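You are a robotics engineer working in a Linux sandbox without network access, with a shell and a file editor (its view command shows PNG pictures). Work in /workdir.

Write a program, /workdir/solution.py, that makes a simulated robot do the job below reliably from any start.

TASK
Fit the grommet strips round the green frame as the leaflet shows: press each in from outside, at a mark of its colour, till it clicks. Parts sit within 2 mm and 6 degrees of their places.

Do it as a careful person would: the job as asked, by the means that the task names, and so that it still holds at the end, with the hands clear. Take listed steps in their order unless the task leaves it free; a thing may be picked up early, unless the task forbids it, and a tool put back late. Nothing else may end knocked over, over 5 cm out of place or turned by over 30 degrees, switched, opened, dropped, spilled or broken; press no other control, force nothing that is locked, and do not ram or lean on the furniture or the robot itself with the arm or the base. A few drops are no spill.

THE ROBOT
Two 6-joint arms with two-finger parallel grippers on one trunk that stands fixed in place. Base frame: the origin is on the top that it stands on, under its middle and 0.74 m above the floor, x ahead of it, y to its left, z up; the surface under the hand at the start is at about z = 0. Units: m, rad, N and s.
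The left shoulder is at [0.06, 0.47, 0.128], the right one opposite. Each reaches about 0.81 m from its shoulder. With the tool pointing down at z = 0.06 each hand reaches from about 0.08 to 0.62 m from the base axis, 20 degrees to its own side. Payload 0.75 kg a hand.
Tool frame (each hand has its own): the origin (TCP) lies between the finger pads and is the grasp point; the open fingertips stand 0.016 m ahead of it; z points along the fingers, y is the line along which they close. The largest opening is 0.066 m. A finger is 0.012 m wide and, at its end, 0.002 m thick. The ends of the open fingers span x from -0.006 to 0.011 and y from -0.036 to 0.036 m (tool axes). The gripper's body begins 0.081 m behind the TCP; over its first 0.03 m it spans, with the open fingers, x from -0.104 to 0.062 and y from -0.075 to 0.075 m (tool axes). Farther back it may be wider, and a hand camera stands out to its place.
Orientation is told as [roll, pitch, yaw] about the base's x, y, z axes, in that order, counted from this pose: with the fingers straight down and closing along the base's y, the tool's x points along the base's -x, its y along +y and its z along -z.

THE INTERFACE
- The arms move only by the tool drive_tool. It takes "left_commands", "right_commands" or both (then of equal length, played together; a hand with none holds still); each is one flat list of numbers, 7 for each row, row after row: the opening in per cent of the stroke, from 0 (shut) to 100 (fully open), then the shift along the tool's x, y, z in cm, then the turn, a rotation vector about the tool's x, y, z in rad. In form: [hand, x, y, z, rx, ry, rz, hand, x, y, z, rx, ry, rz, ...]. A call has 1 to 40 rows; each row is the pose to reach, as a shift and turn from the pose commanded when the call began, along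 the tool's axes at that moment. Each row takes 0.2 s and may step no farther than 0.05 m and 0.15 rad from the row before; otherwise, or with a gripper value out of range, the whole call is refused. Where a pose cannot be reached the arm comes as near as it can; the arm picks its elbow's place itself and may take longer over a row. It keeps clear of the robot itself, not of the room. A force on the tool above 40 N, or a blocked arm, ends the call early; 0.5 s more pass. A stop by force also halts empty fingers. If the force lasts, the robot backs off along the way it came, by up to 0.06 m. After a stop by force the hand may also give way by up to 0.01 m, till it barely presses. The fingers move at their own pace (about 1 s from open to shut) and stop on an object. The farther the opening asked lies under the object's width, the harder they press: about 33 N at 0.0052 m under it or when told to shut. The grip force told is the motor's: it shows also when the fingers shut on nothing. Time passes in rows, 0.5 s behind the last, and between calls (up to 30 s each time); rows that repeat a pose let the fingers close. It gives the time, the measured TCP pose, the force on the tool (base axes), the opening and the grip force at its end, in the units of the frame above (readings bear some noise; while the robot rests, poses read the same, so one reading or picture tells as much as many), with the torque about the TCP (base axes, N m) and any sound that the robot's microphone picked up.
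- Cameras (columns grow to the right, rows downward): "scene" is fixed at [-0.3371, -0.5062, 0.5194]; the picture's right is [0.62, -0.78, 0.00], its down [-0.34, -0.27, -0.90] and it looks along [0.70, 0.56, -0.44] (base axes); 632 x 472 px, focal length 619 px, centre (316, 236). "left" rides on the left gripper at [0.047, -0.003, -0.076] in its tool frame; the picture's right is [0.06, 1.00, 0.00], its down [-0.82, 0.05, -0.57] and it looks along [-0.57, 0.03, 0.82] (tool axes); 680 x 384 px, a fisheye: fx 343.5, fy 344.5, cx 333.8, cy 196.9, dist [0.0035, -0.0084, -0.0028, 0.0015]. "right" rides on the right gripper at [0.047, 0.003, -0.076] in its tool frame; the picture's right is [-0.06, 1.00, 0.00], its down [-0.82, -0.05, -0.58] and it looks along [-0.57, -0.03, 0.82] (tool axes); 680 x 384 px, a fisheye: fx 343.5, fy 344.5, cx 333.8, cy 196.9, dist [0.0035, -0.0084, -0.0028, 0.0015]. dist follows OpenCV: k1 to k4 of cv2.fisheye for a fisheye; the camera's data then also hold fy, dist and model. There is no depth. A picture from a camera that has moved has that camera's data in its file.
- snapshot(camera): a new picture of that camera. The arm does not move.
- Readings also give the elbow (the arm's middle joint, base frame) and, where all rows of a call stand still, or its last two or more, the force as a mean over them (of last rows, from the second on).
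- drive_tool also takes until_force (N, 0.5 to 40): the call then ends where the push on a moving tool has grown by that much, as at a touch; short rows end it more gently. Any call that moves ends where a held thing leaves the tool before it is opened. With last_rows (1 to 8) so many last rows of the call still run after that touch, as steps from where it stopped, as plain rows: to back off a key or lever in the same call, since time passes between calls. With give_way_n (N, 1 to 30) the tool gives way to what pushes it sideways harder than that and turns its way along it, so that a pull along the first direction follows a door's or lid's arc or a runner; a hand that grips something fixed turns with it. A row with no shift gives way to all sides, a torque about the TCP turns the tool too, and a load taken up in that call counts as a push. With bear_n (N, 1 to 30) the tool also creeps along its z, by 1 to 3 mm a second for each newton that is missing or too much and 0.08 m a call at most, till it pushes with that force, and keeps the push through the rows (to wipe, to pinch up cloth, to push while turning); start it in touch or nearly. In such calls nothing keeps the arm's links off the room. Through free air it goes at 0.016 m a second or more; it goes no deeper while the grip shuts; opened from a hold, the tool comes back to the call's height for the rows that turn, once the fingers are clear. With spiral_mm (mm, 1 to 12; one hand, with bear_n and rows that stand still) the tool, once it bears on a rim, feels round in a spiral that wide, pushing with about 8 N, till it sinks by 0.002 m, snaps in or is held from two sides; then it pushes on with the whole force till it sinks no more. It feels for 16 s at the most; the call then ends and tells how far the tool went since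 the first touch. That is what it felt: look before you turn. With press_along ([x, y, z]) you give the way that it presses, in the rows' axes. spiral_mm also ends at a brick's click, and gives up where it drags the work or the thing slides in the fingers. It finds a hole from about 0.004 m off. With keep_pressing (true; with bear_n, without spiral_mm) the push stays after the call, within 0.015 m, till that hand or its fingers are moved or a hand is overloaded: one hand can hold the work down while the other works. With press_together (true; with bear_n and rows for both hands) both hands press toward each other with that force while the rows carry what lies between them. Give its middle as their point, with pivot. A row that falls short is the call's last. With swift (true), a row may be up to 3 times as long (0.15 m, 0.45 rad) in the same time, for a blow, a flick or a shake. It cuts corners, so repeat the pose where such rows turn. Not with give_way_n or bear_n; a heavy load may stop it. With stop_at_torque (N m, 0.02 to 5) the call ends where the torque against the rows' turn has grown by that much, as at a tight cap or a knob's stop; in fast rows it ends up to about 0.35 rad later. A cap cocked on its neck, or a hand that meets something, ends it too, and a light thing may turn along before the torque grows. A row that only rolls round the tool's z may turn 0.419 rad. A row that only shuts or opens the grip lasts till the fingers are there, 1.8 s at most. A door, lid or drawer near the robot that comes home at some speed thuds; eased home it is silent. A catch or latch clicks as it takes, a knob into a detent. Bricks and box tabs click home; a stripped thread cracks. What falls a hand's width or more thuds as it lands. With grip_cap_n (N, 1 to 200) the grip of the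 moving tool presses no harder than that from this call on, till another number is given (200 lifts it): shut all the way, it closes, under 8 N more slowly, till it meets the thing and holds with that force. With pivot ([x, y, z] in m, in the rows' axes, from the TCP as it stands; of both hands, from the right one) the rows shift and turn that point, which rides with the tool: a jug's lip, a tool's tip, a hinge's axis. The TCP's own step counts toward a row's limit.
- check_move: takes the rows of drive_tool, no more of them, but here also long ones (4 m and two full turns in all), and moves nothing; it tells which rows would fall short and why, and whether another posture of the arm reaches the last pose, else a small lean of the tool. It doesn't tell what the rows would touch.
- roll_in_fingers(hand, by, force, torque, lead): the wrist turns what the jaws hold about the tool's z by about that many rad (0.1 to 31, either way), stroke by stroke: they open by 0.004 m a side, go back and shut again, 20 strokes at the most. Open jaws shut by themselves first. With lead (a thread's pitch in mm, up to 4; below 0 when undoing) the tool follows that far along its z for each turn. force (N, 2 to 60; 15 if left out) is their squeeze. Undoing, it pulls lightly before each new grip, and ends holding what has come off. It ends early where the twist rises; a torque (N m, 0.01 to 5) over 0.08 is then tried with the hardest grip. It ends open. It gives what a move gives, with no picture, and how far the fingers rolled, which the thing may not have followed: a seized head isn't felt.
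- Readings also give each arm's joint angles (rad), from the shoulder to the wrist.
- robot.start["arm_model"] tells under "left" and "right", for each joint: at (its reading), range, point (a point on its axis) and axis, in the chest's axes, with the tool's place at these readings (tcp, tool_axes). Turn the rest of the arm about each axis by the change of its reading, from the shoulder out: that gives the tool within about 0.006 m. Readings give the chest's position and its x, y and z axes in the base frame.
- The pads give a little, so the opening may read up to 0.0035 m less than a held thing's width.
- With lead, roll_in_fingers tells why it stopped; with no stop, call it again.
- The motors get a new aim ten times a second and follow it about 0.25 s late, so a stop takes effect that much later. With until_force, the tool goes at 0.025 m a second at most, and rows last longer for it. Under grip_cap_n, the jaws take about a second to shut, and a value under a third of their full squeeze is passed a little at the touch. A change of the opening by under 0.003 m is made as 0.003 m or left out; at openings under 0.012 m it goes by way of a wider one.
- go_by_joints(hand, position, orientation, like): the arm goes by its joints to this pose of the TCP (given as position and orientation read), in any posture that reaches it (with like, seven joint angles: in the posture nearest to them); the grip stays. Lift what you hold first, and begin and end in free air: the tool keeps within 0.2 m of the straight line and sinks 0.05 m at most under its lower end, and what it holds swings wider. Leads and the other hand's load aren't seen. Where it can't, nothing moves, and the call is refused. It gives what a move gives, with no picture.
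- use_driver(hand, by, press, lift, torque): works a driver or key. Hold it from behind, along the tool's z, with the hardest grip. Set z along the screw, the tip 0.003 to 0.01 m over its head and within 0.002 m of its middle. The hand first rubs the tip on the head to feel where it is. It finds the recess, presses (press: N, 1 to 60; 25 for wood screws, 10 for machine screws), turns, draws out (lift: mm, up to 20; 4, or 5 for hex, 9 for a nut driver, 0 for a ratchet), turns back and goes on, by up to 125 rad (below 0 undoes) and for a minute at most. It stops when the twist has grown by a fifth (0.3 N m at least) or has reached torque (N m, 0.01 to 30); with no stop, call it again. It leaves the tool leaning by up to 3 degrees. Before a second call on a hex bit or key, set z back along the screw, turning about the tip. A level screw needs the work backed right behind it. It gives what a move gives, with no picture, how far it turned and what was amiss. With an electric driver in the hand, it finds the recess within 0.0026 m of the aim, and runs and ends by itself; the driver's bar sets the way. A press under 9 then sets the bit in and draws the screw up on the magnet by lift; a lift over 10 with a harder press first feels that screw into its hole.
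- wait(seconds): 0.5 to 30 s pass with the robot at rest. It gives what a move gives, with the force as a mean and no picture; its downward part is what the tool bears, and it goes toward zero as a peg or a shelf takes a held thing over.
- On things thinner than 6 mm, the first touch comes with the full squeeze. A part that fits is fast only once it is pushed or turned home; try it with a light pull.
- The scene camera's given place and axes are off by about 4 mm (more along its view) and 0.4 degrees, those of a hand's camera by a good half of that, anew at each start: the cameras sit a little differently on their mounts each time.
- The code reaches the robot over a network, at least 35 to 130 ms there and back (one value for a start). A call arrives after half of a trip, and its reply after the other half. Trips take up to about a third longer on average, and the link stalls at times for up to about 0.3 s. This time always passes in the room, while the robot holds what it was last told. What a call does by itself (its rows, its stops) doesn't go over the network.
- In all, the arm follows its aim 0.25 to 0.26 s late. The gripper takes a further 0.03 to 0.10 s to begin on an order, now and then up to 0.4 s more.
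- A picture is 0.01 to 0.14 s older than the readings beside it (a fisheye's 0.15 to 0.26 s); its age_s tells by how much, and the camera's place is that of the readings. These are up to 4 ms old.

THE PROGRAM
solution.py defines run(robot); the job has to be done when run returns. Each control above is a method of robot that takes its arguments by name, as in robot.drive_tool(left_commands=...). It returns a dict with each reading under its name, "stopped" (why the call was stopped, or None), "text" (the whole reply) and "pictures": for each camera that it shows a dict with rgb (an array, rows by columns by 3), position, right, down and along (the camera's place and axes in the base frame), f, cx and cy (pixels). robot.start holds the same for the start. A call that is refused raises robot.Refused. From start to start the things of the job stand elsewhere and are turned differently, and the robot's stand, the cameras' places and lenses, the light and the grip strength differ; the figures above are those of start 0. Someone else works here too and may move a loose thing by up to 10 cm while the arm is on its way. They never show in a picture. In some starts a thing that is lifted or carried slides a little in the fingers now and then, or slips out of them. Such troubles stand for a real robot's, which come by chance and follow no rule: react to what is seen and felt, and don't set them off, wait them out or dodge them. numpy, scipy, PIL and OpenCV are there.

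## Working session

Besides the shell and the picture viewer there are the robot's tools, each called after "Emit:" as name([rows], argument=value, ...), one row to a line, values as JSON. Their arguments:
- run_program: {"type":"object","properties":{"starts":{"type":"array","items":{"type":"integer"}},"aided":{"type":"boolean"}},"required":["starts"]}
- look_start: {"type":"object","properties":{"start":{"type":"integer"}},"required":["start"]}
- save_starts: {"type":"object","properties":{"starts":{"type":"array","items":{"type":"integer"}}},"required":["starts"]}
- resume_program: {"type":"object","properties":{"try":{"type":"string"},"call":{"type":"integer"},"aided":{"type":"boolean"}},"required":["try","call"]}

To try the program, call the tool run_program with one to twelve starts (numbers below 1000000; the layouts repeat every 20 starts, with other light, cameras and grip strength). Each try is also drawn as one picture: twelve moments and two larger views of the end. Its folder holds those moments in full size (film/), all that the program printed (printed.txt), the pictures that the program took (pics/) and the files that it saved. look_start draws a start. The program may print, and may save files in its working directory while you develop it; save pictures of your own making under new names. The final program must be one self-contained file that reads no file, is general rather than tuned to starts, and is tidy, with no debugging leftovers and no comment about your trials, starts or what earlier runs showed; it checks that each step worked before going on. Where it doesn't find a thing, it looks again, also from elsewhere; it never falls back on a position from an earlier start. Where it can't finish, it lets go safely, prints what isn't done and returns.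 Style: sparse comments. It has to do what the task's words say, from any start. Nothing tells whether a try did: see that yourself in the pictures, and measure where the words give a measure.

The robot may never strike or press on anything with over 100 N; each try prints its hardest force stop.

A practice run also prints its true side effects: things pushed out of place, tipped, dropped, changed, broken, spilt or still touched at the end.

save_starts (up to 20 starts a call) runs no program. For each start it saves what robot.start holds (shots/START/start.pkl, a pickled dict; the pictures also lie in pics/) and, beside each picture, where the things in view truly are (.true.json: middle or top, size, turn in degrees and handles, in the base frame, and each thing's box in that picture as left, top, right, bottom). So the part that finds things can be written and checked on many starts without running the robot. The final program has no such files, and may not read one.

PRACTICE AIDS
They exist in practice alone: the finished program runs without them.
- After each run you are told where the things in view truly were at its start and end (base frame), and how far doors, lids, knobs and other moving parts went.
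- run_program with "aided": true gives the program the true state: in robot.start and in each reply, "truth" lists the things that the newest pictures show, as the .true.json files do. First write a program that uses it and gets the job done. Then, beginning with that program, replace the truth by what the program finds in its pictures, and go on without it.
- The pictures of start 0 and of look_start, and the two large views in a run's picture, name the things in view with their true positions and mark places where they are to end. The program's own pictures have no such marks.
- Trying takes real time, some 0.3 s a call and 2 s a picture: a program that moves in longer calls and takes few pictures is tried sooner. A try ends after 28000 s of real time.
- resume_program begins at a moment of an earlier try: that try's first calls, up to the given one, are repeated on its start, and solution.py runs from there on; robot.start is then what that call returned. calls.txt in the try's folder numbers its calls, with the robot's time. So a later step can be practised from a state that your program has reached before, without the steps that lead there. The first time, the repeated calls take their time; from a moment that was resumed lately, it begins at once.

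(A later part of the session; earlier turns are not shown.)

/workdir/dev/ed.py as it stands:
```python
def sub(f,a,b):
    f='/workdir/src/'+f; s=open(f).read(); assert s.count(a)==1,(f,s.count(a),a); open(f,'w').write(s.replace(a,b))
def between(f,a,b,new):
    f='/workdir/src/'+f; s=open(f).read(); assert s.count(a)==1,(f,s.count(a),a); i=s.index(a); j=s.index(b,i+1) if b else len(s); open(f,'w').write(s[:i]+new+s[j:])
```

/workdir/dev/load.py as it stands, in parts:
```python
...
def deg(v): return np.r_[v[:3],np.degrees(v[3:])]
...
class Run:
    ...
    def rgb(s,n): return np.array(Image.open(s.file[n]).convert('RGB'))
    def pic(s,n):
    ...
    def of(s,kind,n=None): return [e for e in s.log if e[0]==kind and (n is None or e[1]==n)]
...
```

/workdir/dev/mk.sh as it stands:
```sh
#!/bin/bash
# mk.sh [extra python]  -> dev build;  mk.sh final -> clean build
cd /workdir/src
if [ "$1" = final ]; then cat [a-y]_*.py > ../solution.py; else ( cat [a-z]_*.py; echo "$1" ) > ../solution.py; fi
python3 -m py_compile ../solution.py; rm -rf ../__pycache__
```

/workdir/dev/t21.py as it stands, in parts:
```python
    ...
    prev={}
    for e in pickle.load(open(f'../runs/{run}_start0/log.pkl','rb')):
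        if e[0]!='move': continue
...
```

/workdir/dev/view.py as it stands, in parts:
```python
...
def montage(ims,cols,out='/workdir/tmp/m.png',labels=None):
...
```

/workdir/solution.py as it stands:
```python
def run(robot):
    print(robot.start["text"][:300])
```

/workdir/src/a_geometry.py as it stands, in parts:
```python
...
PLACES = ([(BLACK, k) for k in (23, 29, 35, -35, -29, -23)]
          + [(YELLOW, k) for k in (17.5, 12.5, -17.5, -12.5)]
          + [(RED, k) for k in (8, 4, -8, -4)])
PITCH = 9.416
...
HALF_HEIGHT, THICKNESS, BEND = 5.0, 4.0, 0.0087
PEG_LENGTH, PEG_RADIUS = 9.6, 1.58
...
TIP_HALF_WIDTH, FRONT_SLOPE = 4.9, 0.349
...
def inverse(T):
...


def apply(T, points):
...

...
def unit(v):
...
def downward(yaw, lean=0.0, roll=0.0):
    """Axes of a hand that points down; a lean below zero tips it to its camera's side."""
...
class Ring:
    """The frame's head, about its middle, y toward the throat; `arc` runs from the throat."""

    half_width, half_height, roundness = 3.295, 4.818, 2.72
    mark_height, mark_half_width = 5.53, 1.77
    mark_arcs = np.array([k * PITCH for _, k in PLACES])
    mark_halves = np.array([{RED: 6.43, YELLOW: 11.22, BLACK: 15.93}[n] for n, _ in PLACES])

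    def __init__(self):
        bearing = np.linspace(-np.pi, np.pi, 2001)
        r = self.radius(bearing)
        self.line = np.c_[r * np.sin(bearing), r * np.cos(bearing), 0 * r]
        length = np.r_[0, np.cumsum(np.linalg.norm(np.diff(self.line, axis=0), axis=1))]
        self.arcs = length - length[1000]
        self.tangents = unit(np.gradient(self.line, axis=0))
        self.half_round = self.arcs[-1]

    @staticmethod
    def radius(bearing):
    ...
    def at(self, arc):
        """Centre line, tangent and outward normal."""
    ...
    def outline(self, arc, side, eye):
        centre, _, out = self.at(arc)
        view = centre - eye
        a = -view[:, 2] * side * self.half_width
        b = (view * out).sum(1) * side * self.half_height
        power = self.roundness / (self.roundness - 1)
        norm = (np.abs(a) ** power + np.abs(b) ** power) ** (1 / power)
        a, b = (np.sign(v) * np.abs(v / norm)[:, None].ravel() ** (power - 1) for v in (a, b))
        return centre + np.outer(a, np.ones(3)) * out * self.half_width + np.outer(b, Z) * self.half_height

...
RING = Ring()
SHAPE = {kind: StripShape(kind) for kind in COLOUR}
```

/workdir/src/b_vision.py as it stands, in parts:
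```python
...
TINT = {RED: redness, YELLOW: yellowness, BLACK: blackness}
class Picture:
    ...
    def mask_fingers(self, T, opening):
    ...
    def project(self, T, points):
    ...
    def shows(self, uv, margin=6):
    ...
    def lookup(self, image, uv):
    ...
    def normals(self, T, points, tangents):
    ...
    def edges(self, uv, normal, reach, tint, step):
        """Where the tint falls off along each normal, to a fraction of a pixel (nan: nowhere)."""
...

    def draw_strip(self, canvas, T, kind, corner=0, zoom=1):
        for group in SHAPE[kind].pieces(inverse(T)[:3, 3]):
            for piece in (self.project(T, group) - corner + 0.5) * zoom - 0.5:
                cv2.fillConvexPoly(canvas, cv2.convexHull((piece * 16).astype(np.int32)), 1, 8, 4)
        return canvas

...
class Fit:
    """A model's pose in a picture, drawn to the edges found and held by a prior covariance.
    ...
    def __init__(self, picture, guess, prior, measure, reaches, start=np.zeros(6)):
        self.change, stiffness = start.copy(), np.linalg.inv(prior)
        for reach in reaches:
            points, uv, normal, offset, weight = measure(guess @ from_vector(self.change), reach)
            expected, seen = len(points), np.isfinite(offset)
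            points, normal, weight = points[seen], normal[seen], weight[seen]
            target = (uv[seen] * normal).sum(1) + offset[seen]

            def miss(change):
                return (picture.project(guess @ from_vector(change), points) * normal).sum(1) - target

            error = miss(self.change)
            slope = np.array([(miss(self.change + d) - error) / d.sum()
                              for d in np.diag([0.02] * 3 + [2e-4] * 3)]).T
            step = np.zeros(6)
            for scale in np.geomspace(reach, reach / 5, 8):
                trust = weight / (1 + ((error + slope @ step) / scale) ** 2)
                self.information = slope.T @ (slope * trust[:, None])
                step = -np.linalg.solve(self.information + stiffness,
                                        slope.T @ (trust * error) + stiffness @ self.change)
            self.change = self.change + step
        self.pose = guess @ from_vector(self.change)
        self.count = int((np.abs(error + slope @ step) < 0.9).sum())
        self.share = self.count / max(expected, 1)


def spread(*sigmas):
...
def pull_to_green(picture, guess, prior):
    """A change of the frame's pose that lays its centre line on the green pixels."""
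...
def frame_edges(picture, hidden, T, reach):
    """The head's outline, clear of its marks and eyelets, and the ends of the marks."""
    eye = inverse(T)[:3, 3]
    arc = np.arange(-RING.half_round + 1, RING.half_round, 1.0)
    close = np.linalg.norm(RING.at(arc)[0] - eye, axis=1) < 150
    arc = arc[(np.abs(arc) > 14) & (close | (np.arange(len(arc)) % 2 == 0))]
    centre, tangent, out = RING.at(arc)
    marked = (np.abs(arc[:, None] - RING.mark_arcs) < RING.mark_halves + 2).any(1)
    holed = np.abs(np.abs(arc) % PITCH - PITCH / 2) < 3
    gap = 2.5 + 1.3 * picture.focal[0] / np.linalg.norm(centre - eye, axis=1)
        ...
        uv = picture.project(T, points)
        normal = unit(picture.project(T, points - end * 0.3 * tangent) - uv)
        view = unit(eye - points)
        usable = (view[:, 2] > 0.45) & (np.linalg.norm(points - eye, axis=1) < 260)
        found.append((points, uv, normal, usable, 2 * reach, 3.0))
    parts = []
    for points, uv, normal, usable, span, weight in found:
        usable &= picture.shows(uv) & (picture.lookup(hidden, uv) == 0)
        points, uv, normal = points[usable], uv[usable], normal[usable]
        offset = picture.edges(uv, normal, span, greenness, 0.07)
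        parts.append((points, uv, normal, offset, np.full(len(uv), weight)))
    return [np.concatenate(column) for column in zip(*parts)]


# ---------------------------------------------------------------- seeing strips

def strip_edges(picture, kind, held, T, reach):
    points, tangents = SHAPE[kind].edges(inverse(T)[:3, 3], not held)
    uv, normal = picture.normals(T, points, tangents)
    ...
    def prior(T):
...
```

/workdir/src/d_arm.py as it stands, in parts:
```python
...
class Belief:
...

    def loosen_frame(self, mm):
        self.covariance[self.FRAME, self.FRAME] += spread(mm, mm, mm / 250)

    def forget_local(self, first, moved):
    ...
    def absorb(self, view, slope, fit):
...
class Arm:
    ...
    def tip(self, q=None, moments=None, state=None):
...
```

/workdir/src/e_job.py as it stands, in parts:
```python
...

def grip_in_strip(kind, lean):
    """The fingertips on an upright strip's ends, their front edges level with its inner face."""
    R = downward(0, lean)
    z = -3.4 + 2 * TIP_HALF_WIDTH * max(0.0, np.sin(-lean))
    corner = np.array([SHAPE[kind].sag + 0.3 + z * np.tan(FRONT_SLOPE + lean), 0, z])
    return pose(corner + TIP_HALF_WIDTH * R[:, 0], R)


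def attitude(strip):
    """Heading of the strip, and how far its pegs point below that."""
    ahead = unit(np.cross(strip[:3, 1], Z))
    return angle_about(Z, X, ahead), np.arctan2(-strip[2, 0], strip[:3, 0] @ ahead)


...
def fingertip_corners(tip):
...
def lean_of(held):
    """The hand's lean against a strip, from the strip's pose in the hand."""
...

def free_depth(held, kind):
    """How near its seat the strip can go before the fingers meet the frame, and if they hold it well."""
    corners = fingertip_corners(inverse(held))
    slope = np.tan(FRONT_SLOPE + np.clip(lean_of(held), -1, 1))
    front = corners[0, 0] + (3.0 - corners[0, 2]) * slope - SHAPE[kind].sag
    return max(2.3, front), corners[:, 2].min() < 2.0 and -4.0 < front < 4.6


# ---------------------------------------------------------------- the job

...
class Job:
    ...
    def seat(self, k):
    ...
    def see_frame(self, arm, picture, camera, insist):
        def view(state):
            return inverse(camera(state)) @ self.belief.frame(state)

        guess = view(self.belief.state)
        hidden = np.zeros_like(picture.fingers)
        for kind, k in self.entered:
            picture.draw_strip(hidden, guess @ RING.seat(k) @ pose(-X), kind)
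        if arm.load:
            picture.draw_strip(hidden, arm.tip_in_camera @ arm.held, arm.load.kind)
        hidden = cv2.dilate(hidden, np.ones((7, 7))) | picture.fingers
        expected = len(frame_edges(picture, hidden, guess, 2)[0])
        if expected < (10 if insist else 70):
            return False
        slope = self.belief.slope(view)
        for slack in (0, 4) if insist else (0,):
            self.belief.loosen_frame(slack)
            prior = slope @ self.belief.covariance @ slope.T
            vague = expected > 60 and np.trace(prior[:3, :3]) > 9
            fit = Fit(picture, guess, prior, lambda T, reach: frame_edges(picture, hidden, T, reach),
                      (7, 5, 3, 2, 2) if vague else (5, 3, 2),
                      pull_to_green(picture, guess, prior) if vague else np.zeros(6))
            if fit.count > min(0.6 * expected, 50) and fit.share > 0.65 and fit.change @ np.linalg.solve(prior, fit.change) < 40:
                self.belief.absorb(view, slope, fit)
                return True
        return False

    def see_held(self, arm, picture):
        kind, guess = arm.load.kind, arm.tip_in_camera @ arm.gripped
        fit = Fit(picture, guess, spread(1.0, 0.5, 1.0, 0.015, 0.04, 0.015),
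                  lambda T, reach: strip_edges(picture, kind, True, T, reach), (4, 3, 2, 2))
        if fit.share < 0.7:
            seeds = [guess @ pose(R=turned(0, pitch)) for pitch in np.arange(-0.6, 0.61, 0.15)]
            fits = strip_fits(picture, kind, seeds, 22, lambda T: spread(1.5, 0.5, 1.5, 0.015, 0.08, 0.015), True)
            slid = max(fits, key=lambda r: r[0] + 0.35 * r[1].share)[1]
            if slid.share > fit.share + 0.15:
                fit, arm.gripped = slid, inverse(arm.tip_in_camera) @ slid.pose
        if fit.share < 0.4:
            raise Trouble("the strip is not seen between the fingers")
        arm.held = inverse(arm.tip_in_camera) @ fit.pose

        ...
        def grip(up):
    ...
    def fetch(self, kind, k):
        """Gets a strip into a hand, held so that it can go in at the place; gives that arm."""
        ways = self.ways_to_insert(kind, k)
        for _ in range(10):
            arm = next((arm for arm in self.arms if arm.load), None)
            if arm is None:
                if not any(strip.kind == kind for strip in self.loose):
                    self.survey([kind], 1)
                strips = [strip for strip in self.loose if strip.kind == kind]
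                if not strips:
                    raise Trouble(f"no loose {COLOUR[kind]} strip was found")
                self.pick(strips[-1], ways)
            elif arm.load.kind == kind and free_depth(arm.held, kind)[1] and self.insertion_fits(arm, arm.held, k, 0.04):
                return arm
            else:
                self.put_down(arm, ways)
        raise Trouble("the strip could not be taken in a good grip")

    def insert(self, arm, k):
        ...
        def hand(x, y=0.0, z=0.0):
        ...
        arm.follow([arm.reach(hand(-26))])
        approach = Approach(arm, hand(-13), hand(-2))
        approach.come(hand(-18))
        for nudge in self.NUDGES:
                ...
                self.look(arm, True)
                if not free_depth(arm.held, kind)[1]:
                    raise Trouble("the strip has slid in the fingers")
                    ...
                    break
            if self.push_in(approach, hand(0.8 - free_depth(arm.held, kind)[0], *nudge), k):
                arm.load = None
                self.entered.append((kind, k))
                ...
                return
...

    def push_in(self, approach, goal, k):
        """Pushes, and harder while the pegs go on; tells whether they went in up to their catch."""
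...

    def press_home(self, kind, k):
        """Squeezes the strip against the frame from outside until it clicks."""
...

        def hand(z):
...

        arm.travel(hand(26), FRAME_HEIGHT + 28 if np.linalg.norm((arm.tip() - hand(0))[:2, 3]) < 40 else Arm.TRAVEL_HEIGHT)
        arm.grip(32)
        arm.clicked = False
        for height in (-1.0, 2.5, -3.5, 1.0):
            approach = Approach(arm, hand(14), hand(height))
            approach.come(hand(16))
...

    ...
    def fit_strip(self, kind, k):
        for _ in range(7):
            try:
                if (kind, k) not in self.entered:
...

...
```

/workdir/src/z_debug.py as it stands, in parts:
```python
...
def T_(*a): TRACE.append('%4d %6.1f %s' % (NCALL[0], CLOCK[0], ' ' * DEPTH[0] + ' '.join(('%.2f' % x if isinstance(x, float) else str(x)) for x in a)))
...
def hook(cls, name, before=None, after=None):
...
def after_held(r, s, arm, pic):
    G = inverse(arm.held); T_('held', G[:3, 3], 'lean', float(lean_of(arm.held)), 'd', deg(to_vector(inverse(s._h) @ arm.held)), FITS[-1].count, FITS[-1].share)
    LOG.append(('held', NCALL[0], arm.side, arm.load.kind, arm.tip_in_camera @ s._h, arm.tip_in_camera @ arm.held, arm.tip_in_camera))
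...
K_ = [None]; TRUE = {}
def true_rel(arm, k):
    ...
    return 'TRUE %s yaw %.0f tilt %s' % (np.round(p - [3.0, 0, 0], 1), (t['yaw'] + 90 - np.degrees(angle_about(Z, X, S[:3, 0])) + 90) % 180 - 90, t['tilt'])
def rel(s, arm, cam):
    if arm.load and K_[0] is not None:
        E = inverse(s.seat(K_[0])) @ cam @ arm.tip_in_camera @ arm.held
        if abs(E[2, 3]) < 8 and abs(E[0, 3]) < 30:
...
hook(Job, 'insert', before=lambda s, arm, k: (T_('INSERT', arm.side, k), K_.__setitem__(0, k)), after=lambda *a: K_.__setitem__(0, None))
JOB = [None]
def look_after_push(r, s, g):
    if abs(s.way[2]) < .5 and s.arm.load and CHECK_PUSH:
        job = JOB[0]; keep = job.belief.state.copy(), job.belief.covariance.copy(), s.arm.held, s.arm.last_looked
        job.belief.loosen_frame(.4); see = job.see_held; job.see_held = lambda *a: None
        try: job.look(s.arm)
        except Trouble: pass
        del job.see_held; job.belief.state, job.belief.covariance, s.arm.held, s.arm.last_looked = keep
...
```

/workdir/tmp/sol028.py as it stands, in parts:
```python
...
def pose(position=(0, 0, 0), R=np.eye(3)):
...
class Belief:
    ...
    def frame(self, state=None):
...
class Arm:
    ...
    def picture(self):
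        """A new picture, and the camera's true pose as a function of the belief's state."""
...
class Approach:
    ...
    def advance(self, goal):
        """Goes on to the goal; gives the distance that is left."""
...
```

View /workdir/tmp/m.png

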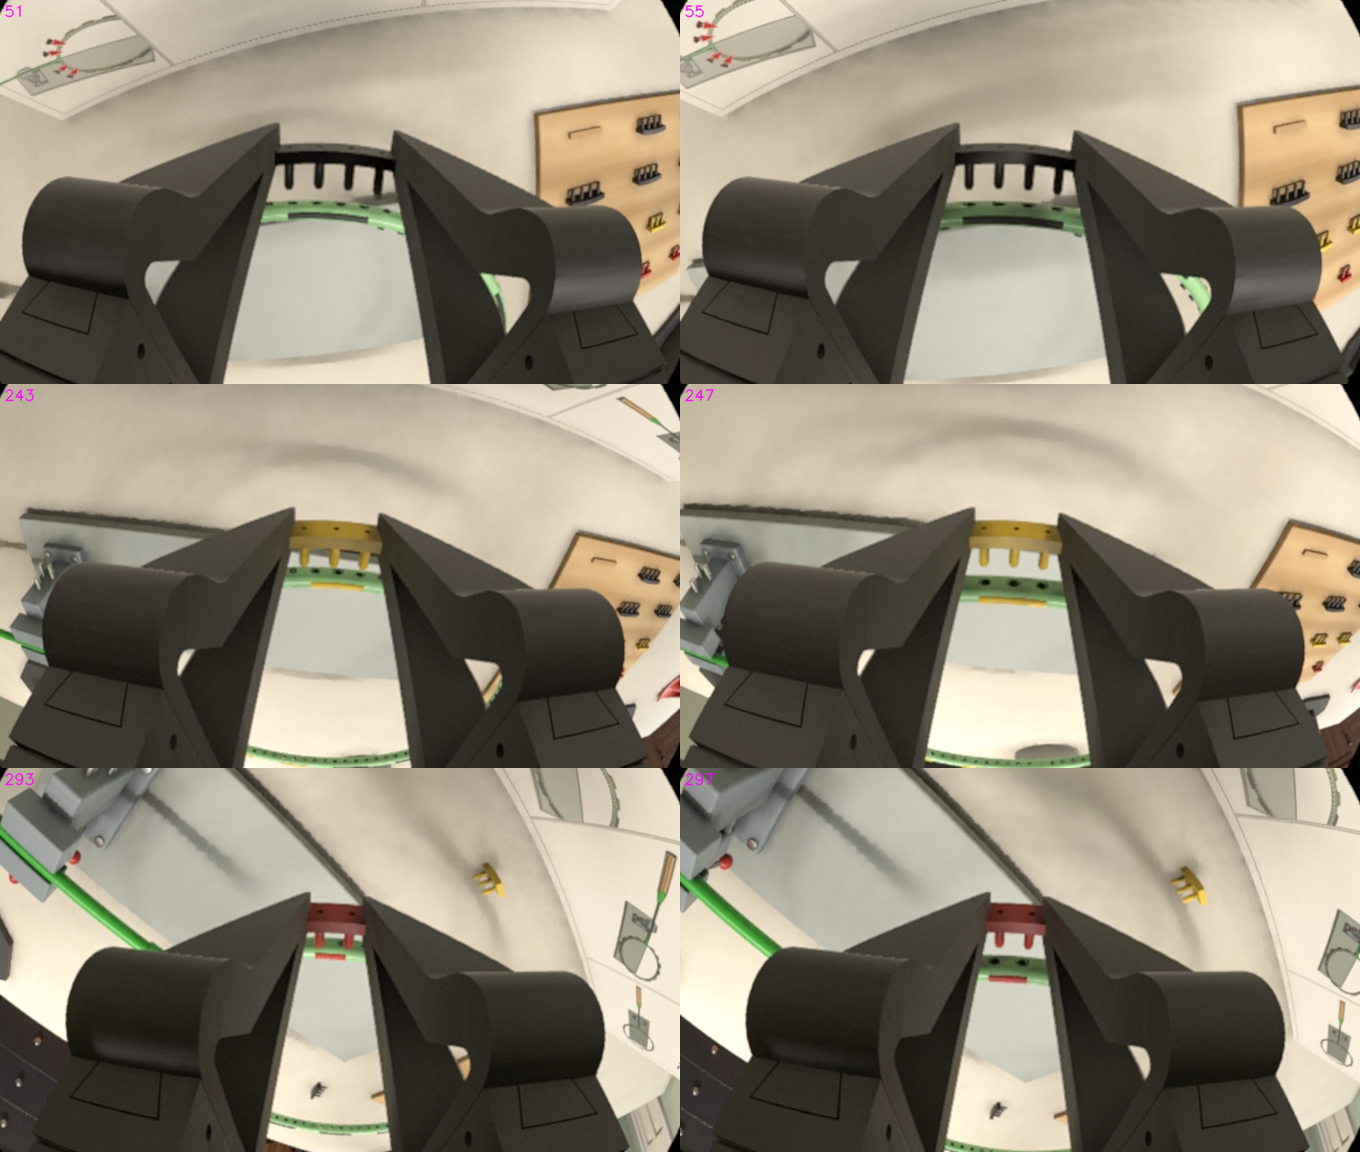

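```bash
cd /workdir/dev; grep -n "frame . True" ../runs/02[678]*/trace.txt | awk '{print $1,$2,$5,$(NF-3),$(NF-2)}' | sed 's/..\/runs\///; s/_start0.trace.txt//' | awk '$4<70' | tr '\n' ';' ; cat > t41.py <<'EOF'
from load import *
r=Run(sys.argv[1]); ims=[]
for n in map(int,sys.argv[2:]):
    ims.append(cv2.resize((255*(r.rgb(n)/255)**.7).astype(np.uint8)[125:235,270:405],None,fx=5,fy=5,interpolation=cv2.INTER_CUBIC))
montage(ims,2,labels=sys.argv[2:])
EOF
python3 t41.py 028 55 243 247 297
```

```text
027:75: 81 l 14 0.88;027:79: 85 l 11 0.92;027:87: 91 l 12 1.00;027:96: 100 l 54 0.92;027:133: 138 l 13 0.87;027:137: 142 l 11 0.92;027:142: 145 l 11 0.92;027:151: 154 l 56 0.95;027:193: 196 l 14 0.93;027:197: 200 l 11 0.92;027:206: 209 l 51 0.93;027:241: 245 l 16 1.00;027:245: 249 l 11 0.92;027:250: 252 l 12 1.00;027:257: 257 l 11 0.92;027:264: 262 l 12 1.00;027:273: 271 l 52 0.96;028:44: 51 l 25 0.76;028:48: 55 l 23 0.88;028:289: 243 l 29 0.67;028:293: 247 l 30 0.68;028:341: 293 l 25 0.71;028:352: 302 l 29 0.76;028:356: 306 l 18 0.95;028:360: 308 l 20 0.95;028:367: 313 l 25 1.00;028:380: 324 l 33 1.00;028:384: 326 l 17 1.00;028:388: 328 l 24 1.00;028:392: 330 l 16 1.00;028:403: 339 l 12 0.92;028:416: 350 l 15 1.00;028:423: 355 l 13 0.81;028:430: 360 l 11 0.85;028:443: 371 l 14 0.88;028:447: 373 l 13 0.87;028:464: 387 l 33 1.00;028:468: 391 l 16 0.94;028:481: 402 l 13 0.81;028:485: 404 l 11 0.92;028:498: 415 l 12 0.92;028:507: 422 l 16 1.00;028:520: 433 l 15 1.00;028:527: 438 l 11 0.85;028:531: 440 l 15 1.00;028:544: 451 l 11 0.92;028:557: 462 l 12 0.80;028:572: 474 l 15 1.00;028:576: 478 l 17 1.00;028:580: 480 l 14 0.88;028:593: 491 l 15 1.00;028:606: 502 l 14 0.93;028:619: 513 l 16 1.00;028:630: 522 l 14 1.00;028:634: 524 l 10 0.83;028:638: 526 l 10 0.83;028:642: 528 l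 12 1.00;028:649: 533 l 16 1.00;028:660: 542 l 16 1.00;028:671: 551 l 17 1.00;028:684: 561 l 16 1.00;028:688: 565 l 16 1.00;028:692: 567 l 17 1.00;028:703: 576 l 15 1.00;028:707: 578 l 15 0.94;028:711: 580 l 14 1.00;028:720: 587 l 14 1.00;028:731: 596 l 14 0.88;028:742: 605 l 15 0.94;028:749: 610 l 16 1.00;028:753: 612 l 16 0.94;028:764: 621 l 15 1.00;028:775: 630 l 17 1.00;028:788: 640 l 14 1.00;028:792: 644 l 17 0.94;028:803: 653 l 18 1.00;028:807: 655 l 19 1.00;028:811: 657 l 16 0.94;028:822: 666 l 17 1.00;028:826: 668 l 16 1.00;028:835: 675 l 14 0.82;028:839: 677 l 16 1.00;028:848: 684 l 17 1.00;028:852: 686 l 16 1.00;028:859: 691 l 16 1.00;028:863: 693 l 15 0.94;028:872: 700 l 16 1.00;028:881: 707 l 17 1.00;028:896: 719 l 16 1.00;028:900: 723 l 16 0.94;028:904: 725 l 17 1.00;028:913: 732 l 16 1.00;028:924: 741 l 13 0.87;
```

View /workdir/tmp/m.png

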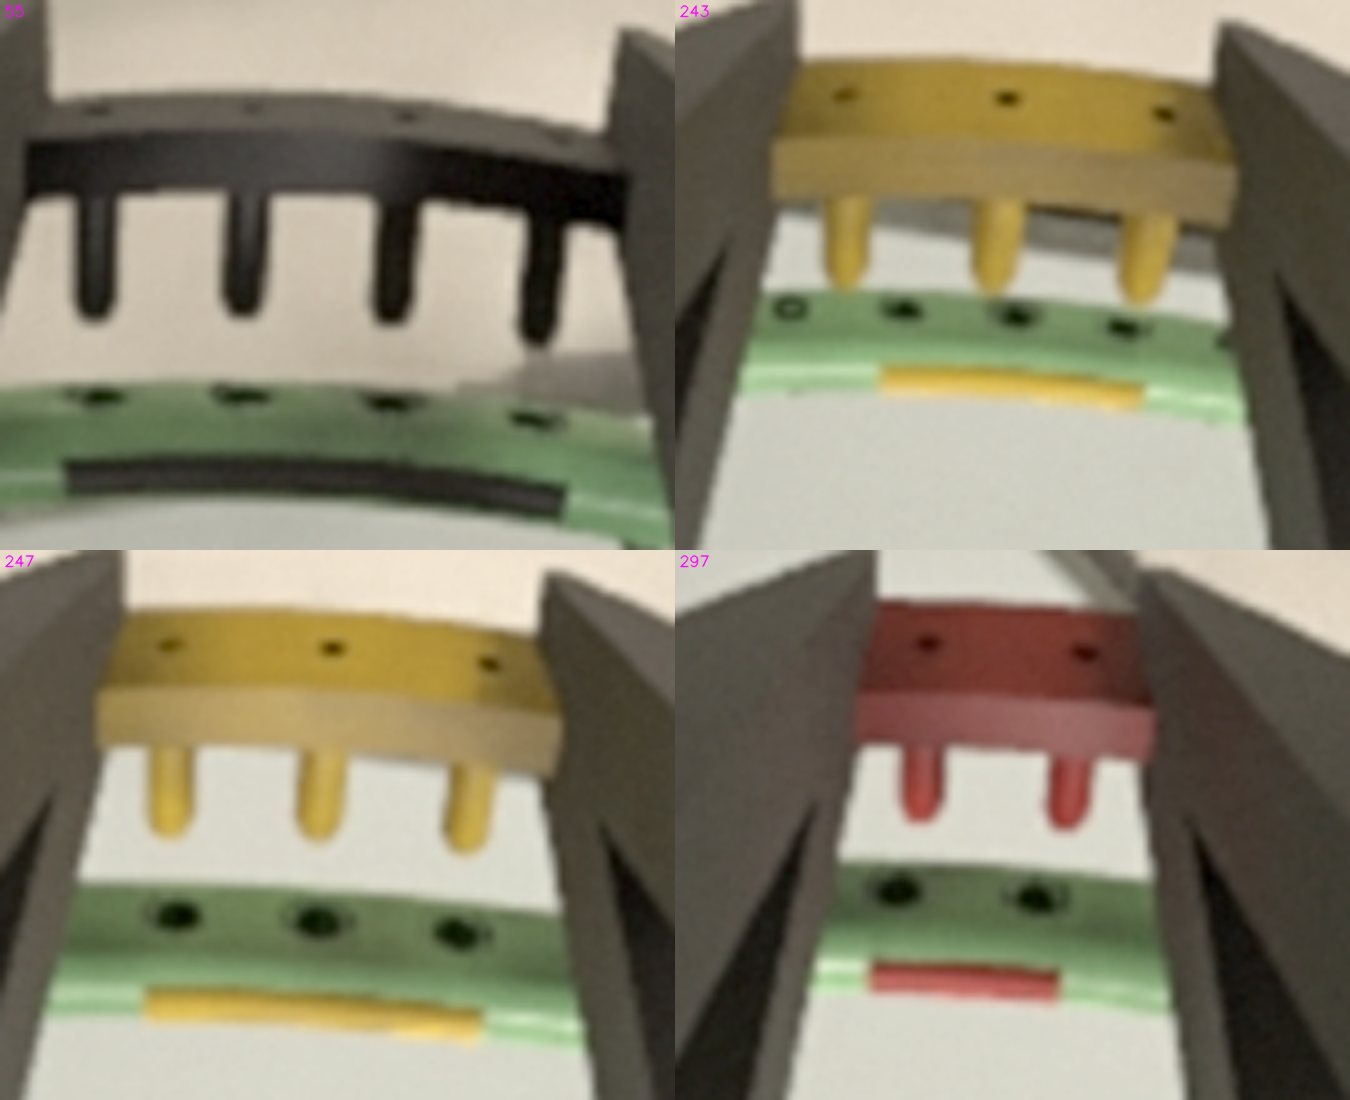

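```bash
cd /workdir/dev; cat > e1.py <<'EOF'
from ed import *
sub('b_vision.py','''    def draw_strip(self, canvas''','''    def spots(self, T, points, tangents, reach, hidden, weight):
        """Two rows of a fit for each small dark spot on a long surface: along it and across it."""
        uv, across = self.normals(T, points, tangents)
        along = across[:, ::-1] * [1, -1]
        found = np.full((len(uv), 2), np.nan)
        for i, point in enumerate(points):
            size = 2.6 * self.focal[0] / np.linalg.norm(apply(T, point))
            b, a = np.meshgrid(*(np.arange(-int(2 * r), int(2 * r) + 1) / 2
                                 for r in (reach + 4, reach + 2.5 * size)), indexing="ij")
            pixels = (uv[i] + a[..., None] * along[i] + b[..., None] * across[i]).astype(np.float32)
            patch = cv2.remap(self.rgb, pixels, None, cv2.INTER_CUBIC, borderMode=cv2.BORDER_REPLICATE)
            patch = cv2.GaussianBlur(patch.max(-1), (0, 0), 1.2) + 10
            depth = 1 - patch / cv2.morphologyEx(patch, cv2.MORPH_CLOSE, np.ones((1, int(4 * size) | 1)))
            depth *= self.lookup(hidden, pixels) == 0
            peak = np.argmax(depth * (np.maximum(np.abs(a), np.abs(b)) <= reach))
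            labels = ndimage.label(depth > 0.5 * depth.flat[peak])[0]
            mass = (depth - 0.5 * depth.flat[peak]) * (labels == labels.flat[peak])
            if depth.flat[peak] > 0.25 and np.ptp(b[mass > 0]) < 1.3 * size:
                found[i] = np.array([(mass * a).sum(), (mass * b).sum()]) / mass.sum()
        return (np.tile(points, (2, 1)), np.tile(uv, (2, 1)), np.vstack([along, across]),
                found.T.ravel(), np.repeat([2 * weight, weight], len(uv)))

    def draw_strip(self, canvas''')
sub('b_vision.py','''            expected, seen = len(points), np.isfinite(offset)''','''            expected, seen = weight.sum(), np.isfinite(offset)''')
sub('b_vision.py','''        self.count = int((np.abs(error + slope @ step) < 0.9).sum())
        self.share = self.count / max(expected, 1)''','''        self.support = weight[np.abs(error + slope @ step) < 0.9].sum()
        self.share = self.support / max(expected, 1)
        self.surprise = self.change @ stiffness @ self.change''')
sub('b_vision.py','''    """The head's outline, clear of its marks and eyelets, and the ends of the marks."""''','''    """The head's outline, the ends of its marks and the eyelets under the marks."""''')
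sub('b_vision.py','''        parts.append((points, uv, normal, offset, np.full(len(uv), weight)))
''','''        parts.append((points, uv, normal, offset, np.full(len(uv), weight)))
    centre, tangent, out = RING.at(RING.eyelet_arcs)
    points = centre + RING.eyelet_depth * out
    uv = picture.project(T, points)
    usable = ((np.linalg.norm(points - eye, axis=1) < 165) & ((unit(eye - points) * out).sum(1) > 0.25)
              & picture.shows(uv, 20) & (picture.lookup(cv2.dilate(hidden, np.ones((9, 9))), uv) == 0))
    parts.append(picture.spots(T, points[usable], tangent[usable], 2 * reach, hidden, 3.0))
''')
sub('a_geometry.py','''for n, _ in PLACES])

    def __init__''','''for n, _ in PLACES])
    eyelet_arcs = np.array([(k + i - (n - 1) / 2) * PITCH for n, k in PLACES for i in range(n)])
    eyelet_depth = 3.5

    def __init__''')
sub('a_geometry.py','''        a, b = (np.sign(v) * np.abs(v / norm)[:, None].ravel() ** (power - 1) for v in (a, b))
        return centre + np.outer(a, np.ones(3)) * out * self.half_width + np.outer(b, Z) * self.half_height''','''        a, b = (np.sign(v) * np.abs(v / norm) ** (power - 1) for v in (a, b))
        return centre + a[:, None] * out * self.half_width + np.outer(b, Z) * self.half_height''')
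EOF
python3 e1.py; sed -i 's/\.count/.support/g' ../src/z_debug.py t3*.py
cat > t42.py <<'EOF'
# eyelet calibration: refit w/o eyelets in well-seen views, report eyelet residuals in mm
from load import *
rows=[]
for name in sys.argv[1:]:
  r=Run(name)
  for e in r.of('frame'):
    if not e[3] or e[9]<45 : continue
    n=e[1]; T=e[4]; guess,prior,entered,load_,w=e[11]; tip=e[7]; p=r.pic(n); p.mask_fingers(tip,w)
    if entered: continue
    hidden=p.fingers; eye=inverse(T)[:3,3]
    c,t,o=RING.at(RING.eyelet_arcs); P=c+RING.eyelet_depth*o; uv=p.project(T,P); d=np.linalg.norm(P-eye,axis=1); f=(unit(eye-P)*o).sum(1)
    u=(d<200)&(f>0.1)&p.shows(uv,20)&(p.lookup(cv2.dilate(hidden,np.ones((9,9))),uv)==0)
    if not u.any(): continue
    off=p.spots(T,P[u],t[u],4,hidden,1)[3].reshape(2,-1).T
    _,nrm=p.normals(T,P[u],t[u]); s=np.sign(((p.project(T,P[u]+Z)-uv[u])*nrm).sum(1))
    for a,b,cc,dd,ss in zip(off,d[u],f[u],RING.eyelet_arcs[u],s): rows.append((b,cc,a[0],a[1]*ss))
rows=np.array(rows); print(len(rows))
for lo,hi in ((.1,.25),(.25,.35),(.35,.45),(.45,.55),(.55,.7),(.7,1)):
  for d0,d1 in ((0,165),(165,200)):
    m=rows[(rows[:,1]>lo)&(rows[:,1]<=hi)&(rows[:,0]>d0)&(rows[:,0]<=d1)]
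    if len(m): print(lo,d0,len(m),'found %.2f'%np.isfinite(m[:,2]).mean(),np.nanmedian(m[:,2:],0),np.nanstd(m[:,2:],0))
EOF
python3 t42.py 027 028 2>&1 | grep -v Warn
```

```text
88
0.1 165 6 found 0.67 [-0.71  0.02] [0.43 0.24]
0.25 0 11 found 1.00 [0.6  0.58] [0.76 0.22]
0.25 165 29 found 0.83 [0.17 0.13] [0.61 0.27]
0.35 0 32 found 1.00 [0.03 0.33] [0.63 0.32]
0.35 165 10 found 1.00 [-0.04  0.37] [0.37 0.09]
```

```bash
cd /workdir/dev; cat > e2.py <<'EOF'
from ed import *
sub('b_vision.py','''# ---------------------------------------------------------------- seeing strips
''','''def frame_fit(picture, hidden, guess, prior, thorough):
    """The frame's pose in the picture, or None; if thorough, it is also sought a little aside."""
    def fit(start, reaches=(5, 3, 2)):
        return Fit(picture, guess, prior, lambda T, reach: frame_edges(picture, hidden, T, reach), reaches, start)

    def merit(fit):
        return fit.support * fit.share ** 2 * (fit.surprise < 40)

    best = fit(np.zeros(6))
    if best.share < 0.85 and np.trace(prior[:3, :3]) > 9:
        best = max(best, fit(pull_to_green(picture, guess, prior), (7, 5, 3, 2, 2)), key=merit)
    if best.share < 0.85 and thorough:
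        starts = [np.r_[x, y, 0, 0, 0, 0] for x, y in itertools.product((-6, -3, 0, 3, 6), repeat=2)]
        best = max([best] + [fit(start, (5, 3, 2, 2)) for start in starts], key=merit)
    return best if best.share > 0.7 and best.support > 9 and best.surprise < 40 else None


# ---------------------------------------------------------------- seeing strips
''')
sub('b_vision.py','''    points, uv, normal = points[usable], uv[usable], normal[usable]
    return points, uv, normal, picture.edges(uv, normal, reach, TINT[kind], 0.16), np.full(len(uv), 3.0)
''','''    points, uv, normal = points[usable], uv[usable], normal[usable]
    rows = points, uv, normal, picture.edges(uv, normal, reach, TINT[kind], 0.16), np.full(len(uv), 3.0)
    dots = SHAPE[kind].roots - X * THICKNESS
    if not held or kind == BLACK or unit(inverse(T)[:3, 3] - dots[0])[0] > -0.4:
        return rows
    spots = picture.spots(T, dots, np.tile(Y, (kind, 1)), reach, np.zeros_like(picture.fingers), 12.0)
    return [np.concatenate(column) for column in zip(rows, spots)]
''')
between('e_job.py','''        expected = len(frame_edges(''','''    def see_held''','''        if frame_edges(picture, hidden, guess, 2)[4].sum() < (10 if insist else 70):
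            return False
        slope = self.belief.slope(view)
        for slack in (0, 4) if insist else (0,):
            fit = frame_fit(picture, hidden, guess, slope @ self.belief.loosened(slack) @ slope.T, slack > 0)
            if fit and (fit.share > 0.8 or slack or not insist):
                self.belief.loosen_frame(slack)
                self.belief.absorb(view, slope, fit)
                return True
        return False

''')
sub('d_arm.py','''    def loosen_frame(self, mm):
        self.covariance[self.FRAME, self.FRAME] += spread(mm, mm, mm / 250)
''','''    def loosened(self, mm):
        return self.covariance + linalg.block_diag(np.zeros((34, 34)), spread(mm, mm, mm / 250))

    def loosen_frame(self, mm):
        self.covariance = self.loosened(mm)
''')
EOF
python3 e2.py; cat > t34.py <<'EOF'
from load import *
r=Run(sys.argv[1]); ims=[]; extra=float(os.environ.get('SL',0)) if (os:=__import__('os')) else 0
for n in map(int,sys.argv[2:]):
    e=r.of('frame',n)[0]; guess,prior,entered,load_,w=e[11]; tip=e[7]; p=r.pic(n); p.mask_fingers(tip,w)
    hidden=np.zeros_like(p.fingers)
    for kind,k in entered: p.draw_strip(hidden,guess@RING.seat(k)@pose(-X),kind)
    if load_: p.draw_strip(hidden,tip@load_[1],load_[0])
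    hidden=cv2.dilate(hidden,np.ones((7,7)))|p.fingers; t0=time.time()
    fit=frame_fit(p,hidden,guess,prior+spread(extra,extra,0,0,0,extra/250),extra>0)
    if fit is None: print(n,None); fit=Fit(p,guess,prior,lambda T,reach:frame_edges(p,hidden,T,reach),(5,3,2))
    m=frame_edges(p,hidden,fit.pose,2); ns=(m[4]==6).sum()
    print(n,fit.support,round(fit.share,2),deg(fit.change),'spots',m[3][len(m[3])-2*ns:],'%.1fs'%(time.time()-t0))
    ims.append(dots(p,fit.pose,m,4,(255,130,425,235),.7))
montage(ims,2,labels=sys.argv[2:])
EOF
SL=4 python3 t34.py 028 51 55 243 247 293 297 66 71
```

```text
51 69.0 0.9 [ 1.22 -0.39 -0.08  0.01 -0.04 -0.06] spots [-0.12 -0.06  0.11 -0.09  0.16  0.36  0.37  0.31] 0.0s
55 67.0 0.96 [-0.17  0.43 -0.33  0.04  0.02 -0.2 ] spots [ 0.75 -0.36 -0.13 -0.11  0.79  0.82  0.83  0.68] 0.0s
243 41.0 0.87 [-6.98 -2.4  -0.55  0.01 -0.14 -1.08] spots [] 0.1s
247 82.0 1.0 [-4.04 -0.86 -0.69  0.04 -0.24 -0.24] spots [ 0.58 -0.04 -0.31  0.51  0.59  0.52] 0.1s
293 40.0 0.85 [-3.2  -3.47 -1.4   0.22 -0.12  0.31] spots [] 0.6s
297 46.0 1.0 [-2.19 -3.32 -0.56  0.05 -0.01  0.46] spots [ 0.15 -0.54  0.14  0.53] 0.1s
66 56.0 0.79 [-7.39 -1.11 -0.35  0.03  0.03 -1.66] spots [ 0.39 -0.15  0.14 -0.36  1.08  1.19  1.21  1.06] 1.0s
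71 71.0 0.9 [-6.85 -0.95 -0.35  0.02  0.05 -1.73] spots [ 0.26 -0.13  0.03 -0.19  0.81  0.79  0.74  0.61] 1.0s
```

View /workdir/tmp/m.png

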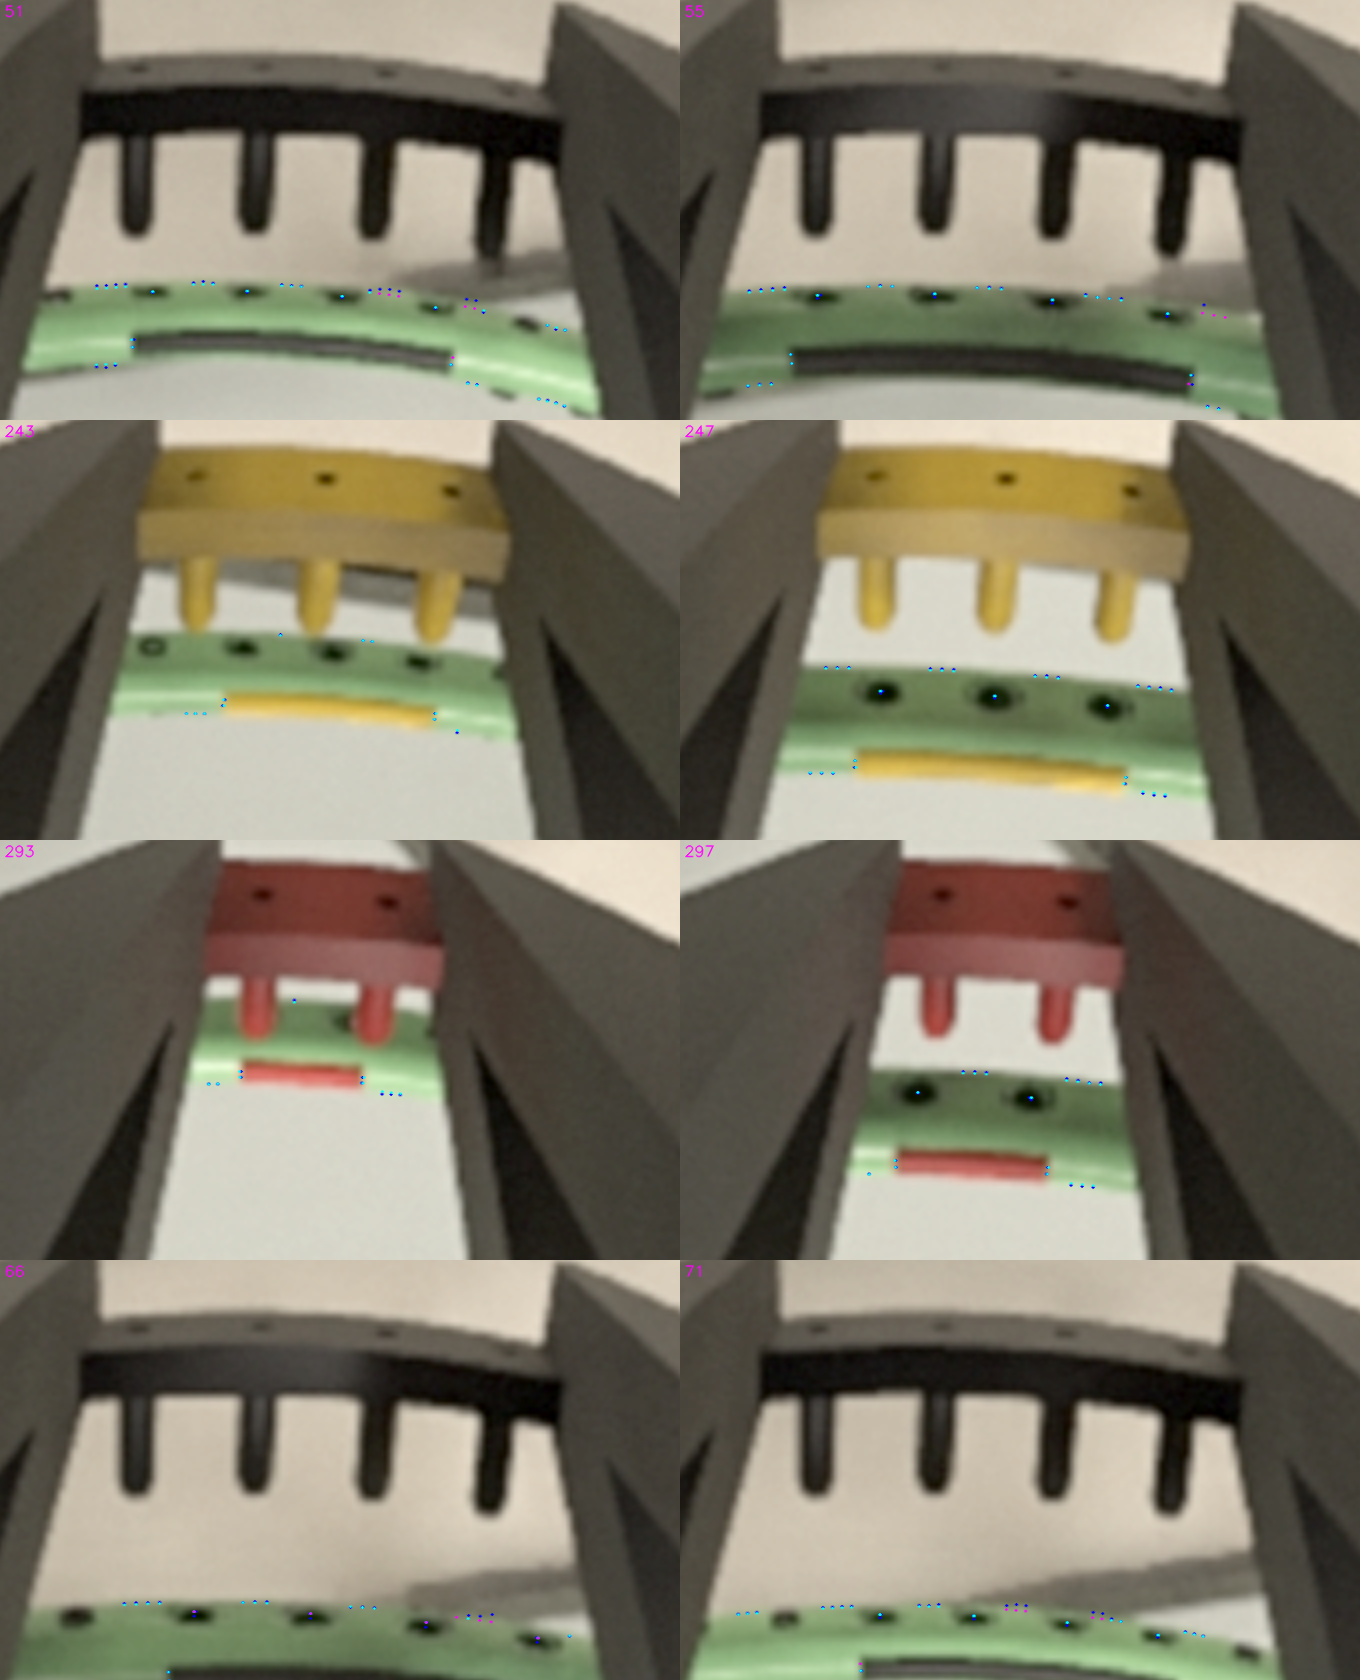

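```bash
cd /workdir/dev; cat > e3.py <<'EOF'
from ed import *
sub('a_geometry.py','eyelet_depth = 3.5','eyelet_depth = 3.15')
between('e_job.py','def grip_in_strip','def attitude','''LEAD = -1.0


def grip_in_strip(kind, lean):
    """The fingertips on an upright strip's ends, so far back that they stay off the frame."""
    R = downward(0, lean)
    z = -3.4 + 2 * TIP_HALF_WIDTH * max(0.0, np.sin(-lean))
    corner = np.array([SHAPE[kind].sag + LEAD - (HALF_HEIGHT - z) * np.tan(FRONT_SLOPE + lean), 0, z])
    return pose(corner + TIP_HALF_WIDTH * R[:, 0], R)


''')
between('e_job.py','def free_depth','# ---------------------------------------------------------------- the job','''def finger_lead(held, kind):
    """How far the fingers' front edges stand ahead of the strip's inner face, at its top."""
    corner = fingertip_corners(inverse(held))[0]
    slope = np.tan(FRONT_SLOPE + np.clip(lean_of(held), -1, 1))
    return corner[0] + (HALF_HEIGHT - corner[2]) * slope - SHAPE[kind].sag


def well_held(held, kind):
    return fingertip_corners(inverse(held))[:, 2].min() < 2.0 and -4.0 < finger_lead(held, kind) < 4.6


''')
sub('e_job.py','free_depth(arm.held, kind)[1] and self','well_held(arm.held, kind) and self')
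sub('e_job.py','if not free_depth(arm.held, kind)[1]:','if not well_held(arm.held, kind):')
sub('e_job.py','''            if self.push_in(approach, hand(0.8 - free_depth(arm.held, kind)[0], *nudge), k):
''','''            arm.clicked = False
            if self.push_in(approach, lambda x: hand(x, *nudge)) < 5.5:
''')
between('e_job.py','    def push_in','    def press_home','''    def push_in(self, approach, hand):
        """Pushes lightly, so as not to shift the jig, as long as the pegs go on; gives the gap left."""
        gap = PEG_LENGTH
        for _ in range(4):
            aim = min(5 - gap, 2.0)
            before, gap = gap, approach.advance(hand(aim)) - aim
            if gap < 0.8 or gap > min(before - 0.5, 7.8):
                break
        self.belief.loosen_frame(0.4)
        return gap

''')
sub('e_job.py','''        arm.grip(32)
        arm.clicked = False
        for height''','''        arm.grip(32)
        arm.clicked = False
        for height''')
sub('z_debug.py',"'lean', float(lean_of(arm.held)), 'd'","'lean', float(lean_of(arm.held)), 'lead', float(finger_lead(arm.held, arm.load.kind)), 'd'")
sub('z_debug.py',"def rel(s, arm, cam):\n","def rel(s, arm, cam):\n    if not arm.load and K_[0] is not None and 'jig' in TRUE: T_('STRIP', true_rel(arm, K_[0]))\n")
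sub('z_debug.py',"JOB = [None]\n","""JOB = [None]
hook(Job, 'press_home', before=lambda s, kind, k: K_.__setitem__(0, k))
hook(Job, 'fetch', before=lambda s, kind, k: K_.__setitem__(0, None))
hook(Job, 'push_in', after=lambda r, s, a, h: T_('PUSH gap', float(r), 'lead', float(finger_lead(a.arm.held, a.arm.load.kind)), 'lean', float(lean_of(a.arm.held))))
LEADS = []
hook(Job, 'fit_strip', before=lambda *a: LEADS and globals().__setitem__('LEAD', LEADS.pop(0)))
""")
sub('e_job.py','for _ in range(7):\n            try:','for _ in range(TRIES):\n            try:')
sub('e_job.py','LEAD = -1.0\n','LEAD = -1.0\nTRIES = 7\n')
EOF
python3 e3.py; ./mk.sh "PLACES = [PLACES[i] for i in (2,3,4,5)]; LEADS += [-2,-1,0,1]; TRIES=1"
```

```text
(no output)
```

Emit:
run_program(starts=[0], aided=true)

```text
start 0: the program ran to its end; ended at 327 s after 172 calls; force stops 0; side effects: rim strip7 is still touched; picture: runs/030_start0/film.png
truly, at the start (base frame, m): frame jig middle [0.34, 0.309, 0.049], turned -90.0 degrees; short grommet strip middle [0.278, -0.312, 0.013], turned -87.0 degrees; short grommet strip middle [0.275, -0.25, 0.013], turned -87.0 degrees; medium grommet strip middle [0.336, -0.309, 0.013], turned -87.0 degrees; medium grommet strip middle [0.333, -0.247, 0.013], turned -87.0 degrees; long grommet strip middle [0.393, -0.295, 0.013], turned -87.0 degrees; long grommet strip middle [0.388, -0.213, 0.013], turned -87.0 degrees; long grommet strip middle [0.384, -0.131, 0.013], turned -87.0 degrees; long grommet strip middle [0.438, -0.292, 0.013], turned -87.0 degrees; long grommet strip middle [0.433, -0.21, 0.013], turned -87.0 degrees; long grommet strip middle [0.428, -0.129, 0.013], turned -87.0 degrees; medium grommet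 strip middle [0.329, -0.185, 0.013], turned -87.0 degrees; medium grommet strip middle [0.326, -0.123, 0.013], turned -87.0 degrees; short grommet strip middle [0.271, -0.188, 0.013], turned -87.0 degrees; short grommet strip middle [0.268, -0.127, 0.013], turned -87.0 degrees; grommet strip board middle [0.34, -0.216, 0.006], turned -87.0 degrees
truly, at the end (base frame, m): frame jig middle [0.34, 0.309, 0.049], turned -90.0 degrees; short grommet strip middle [0.277, -0.316, 0.013], turned -87.0 degrees; short grommet strip middle [0.274, -0.254, 0.013], turned -87.0 degrees; medium grommet strip middle [0.335, -0.314, 0.013], turned -87.0 degrees; medium grommet strip middle [0.332, -0.252, 0.013], turned -87.0 degrees; long grommet strip middle [0.391, -0.3, 0.013], turned -87.0 degrees; long grommet strip middle [0.388, -0.218, 0.013], turned -87.0 degrees; long grommet strip middle [0.264, 0.01, 0.085], turned -48.0 degrees; long grommet strip middle [0.293, -0.316, 0.193], turned -73.0 degrees; long grommet strip middle [0.433, -0.216, 0.013], turned -87.0 degrees; long grommet strip middle [0.312, -0.019, 0.085], turned -15.0 degrees; medium grommet strip middle [0.329, -0.19, 0.013], turned -87.0 degrees; medium grommet strip middle [0.326, -0.128, 0.013], turned -87.0 degrees; short grommet strip middle [0.271, -0.192, 0.013], turned -87.0 degrees; short grommet strip middle [0.268, -0.13, 0.013], turned -87.0 degrees; grommet strip board middle [0.34, -0.22, 0.006], turned -87.0 degrees
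black strip at hole 35: the fingers did not close on the strip's ends
Not done: the black strip at hole 35.
black strip at hole -23: the pegs did not find their holes
Not done: the black strip at hole -23.
calls 172 sim 327.2 real 206 cpu 13 done 2 troubles 2
```

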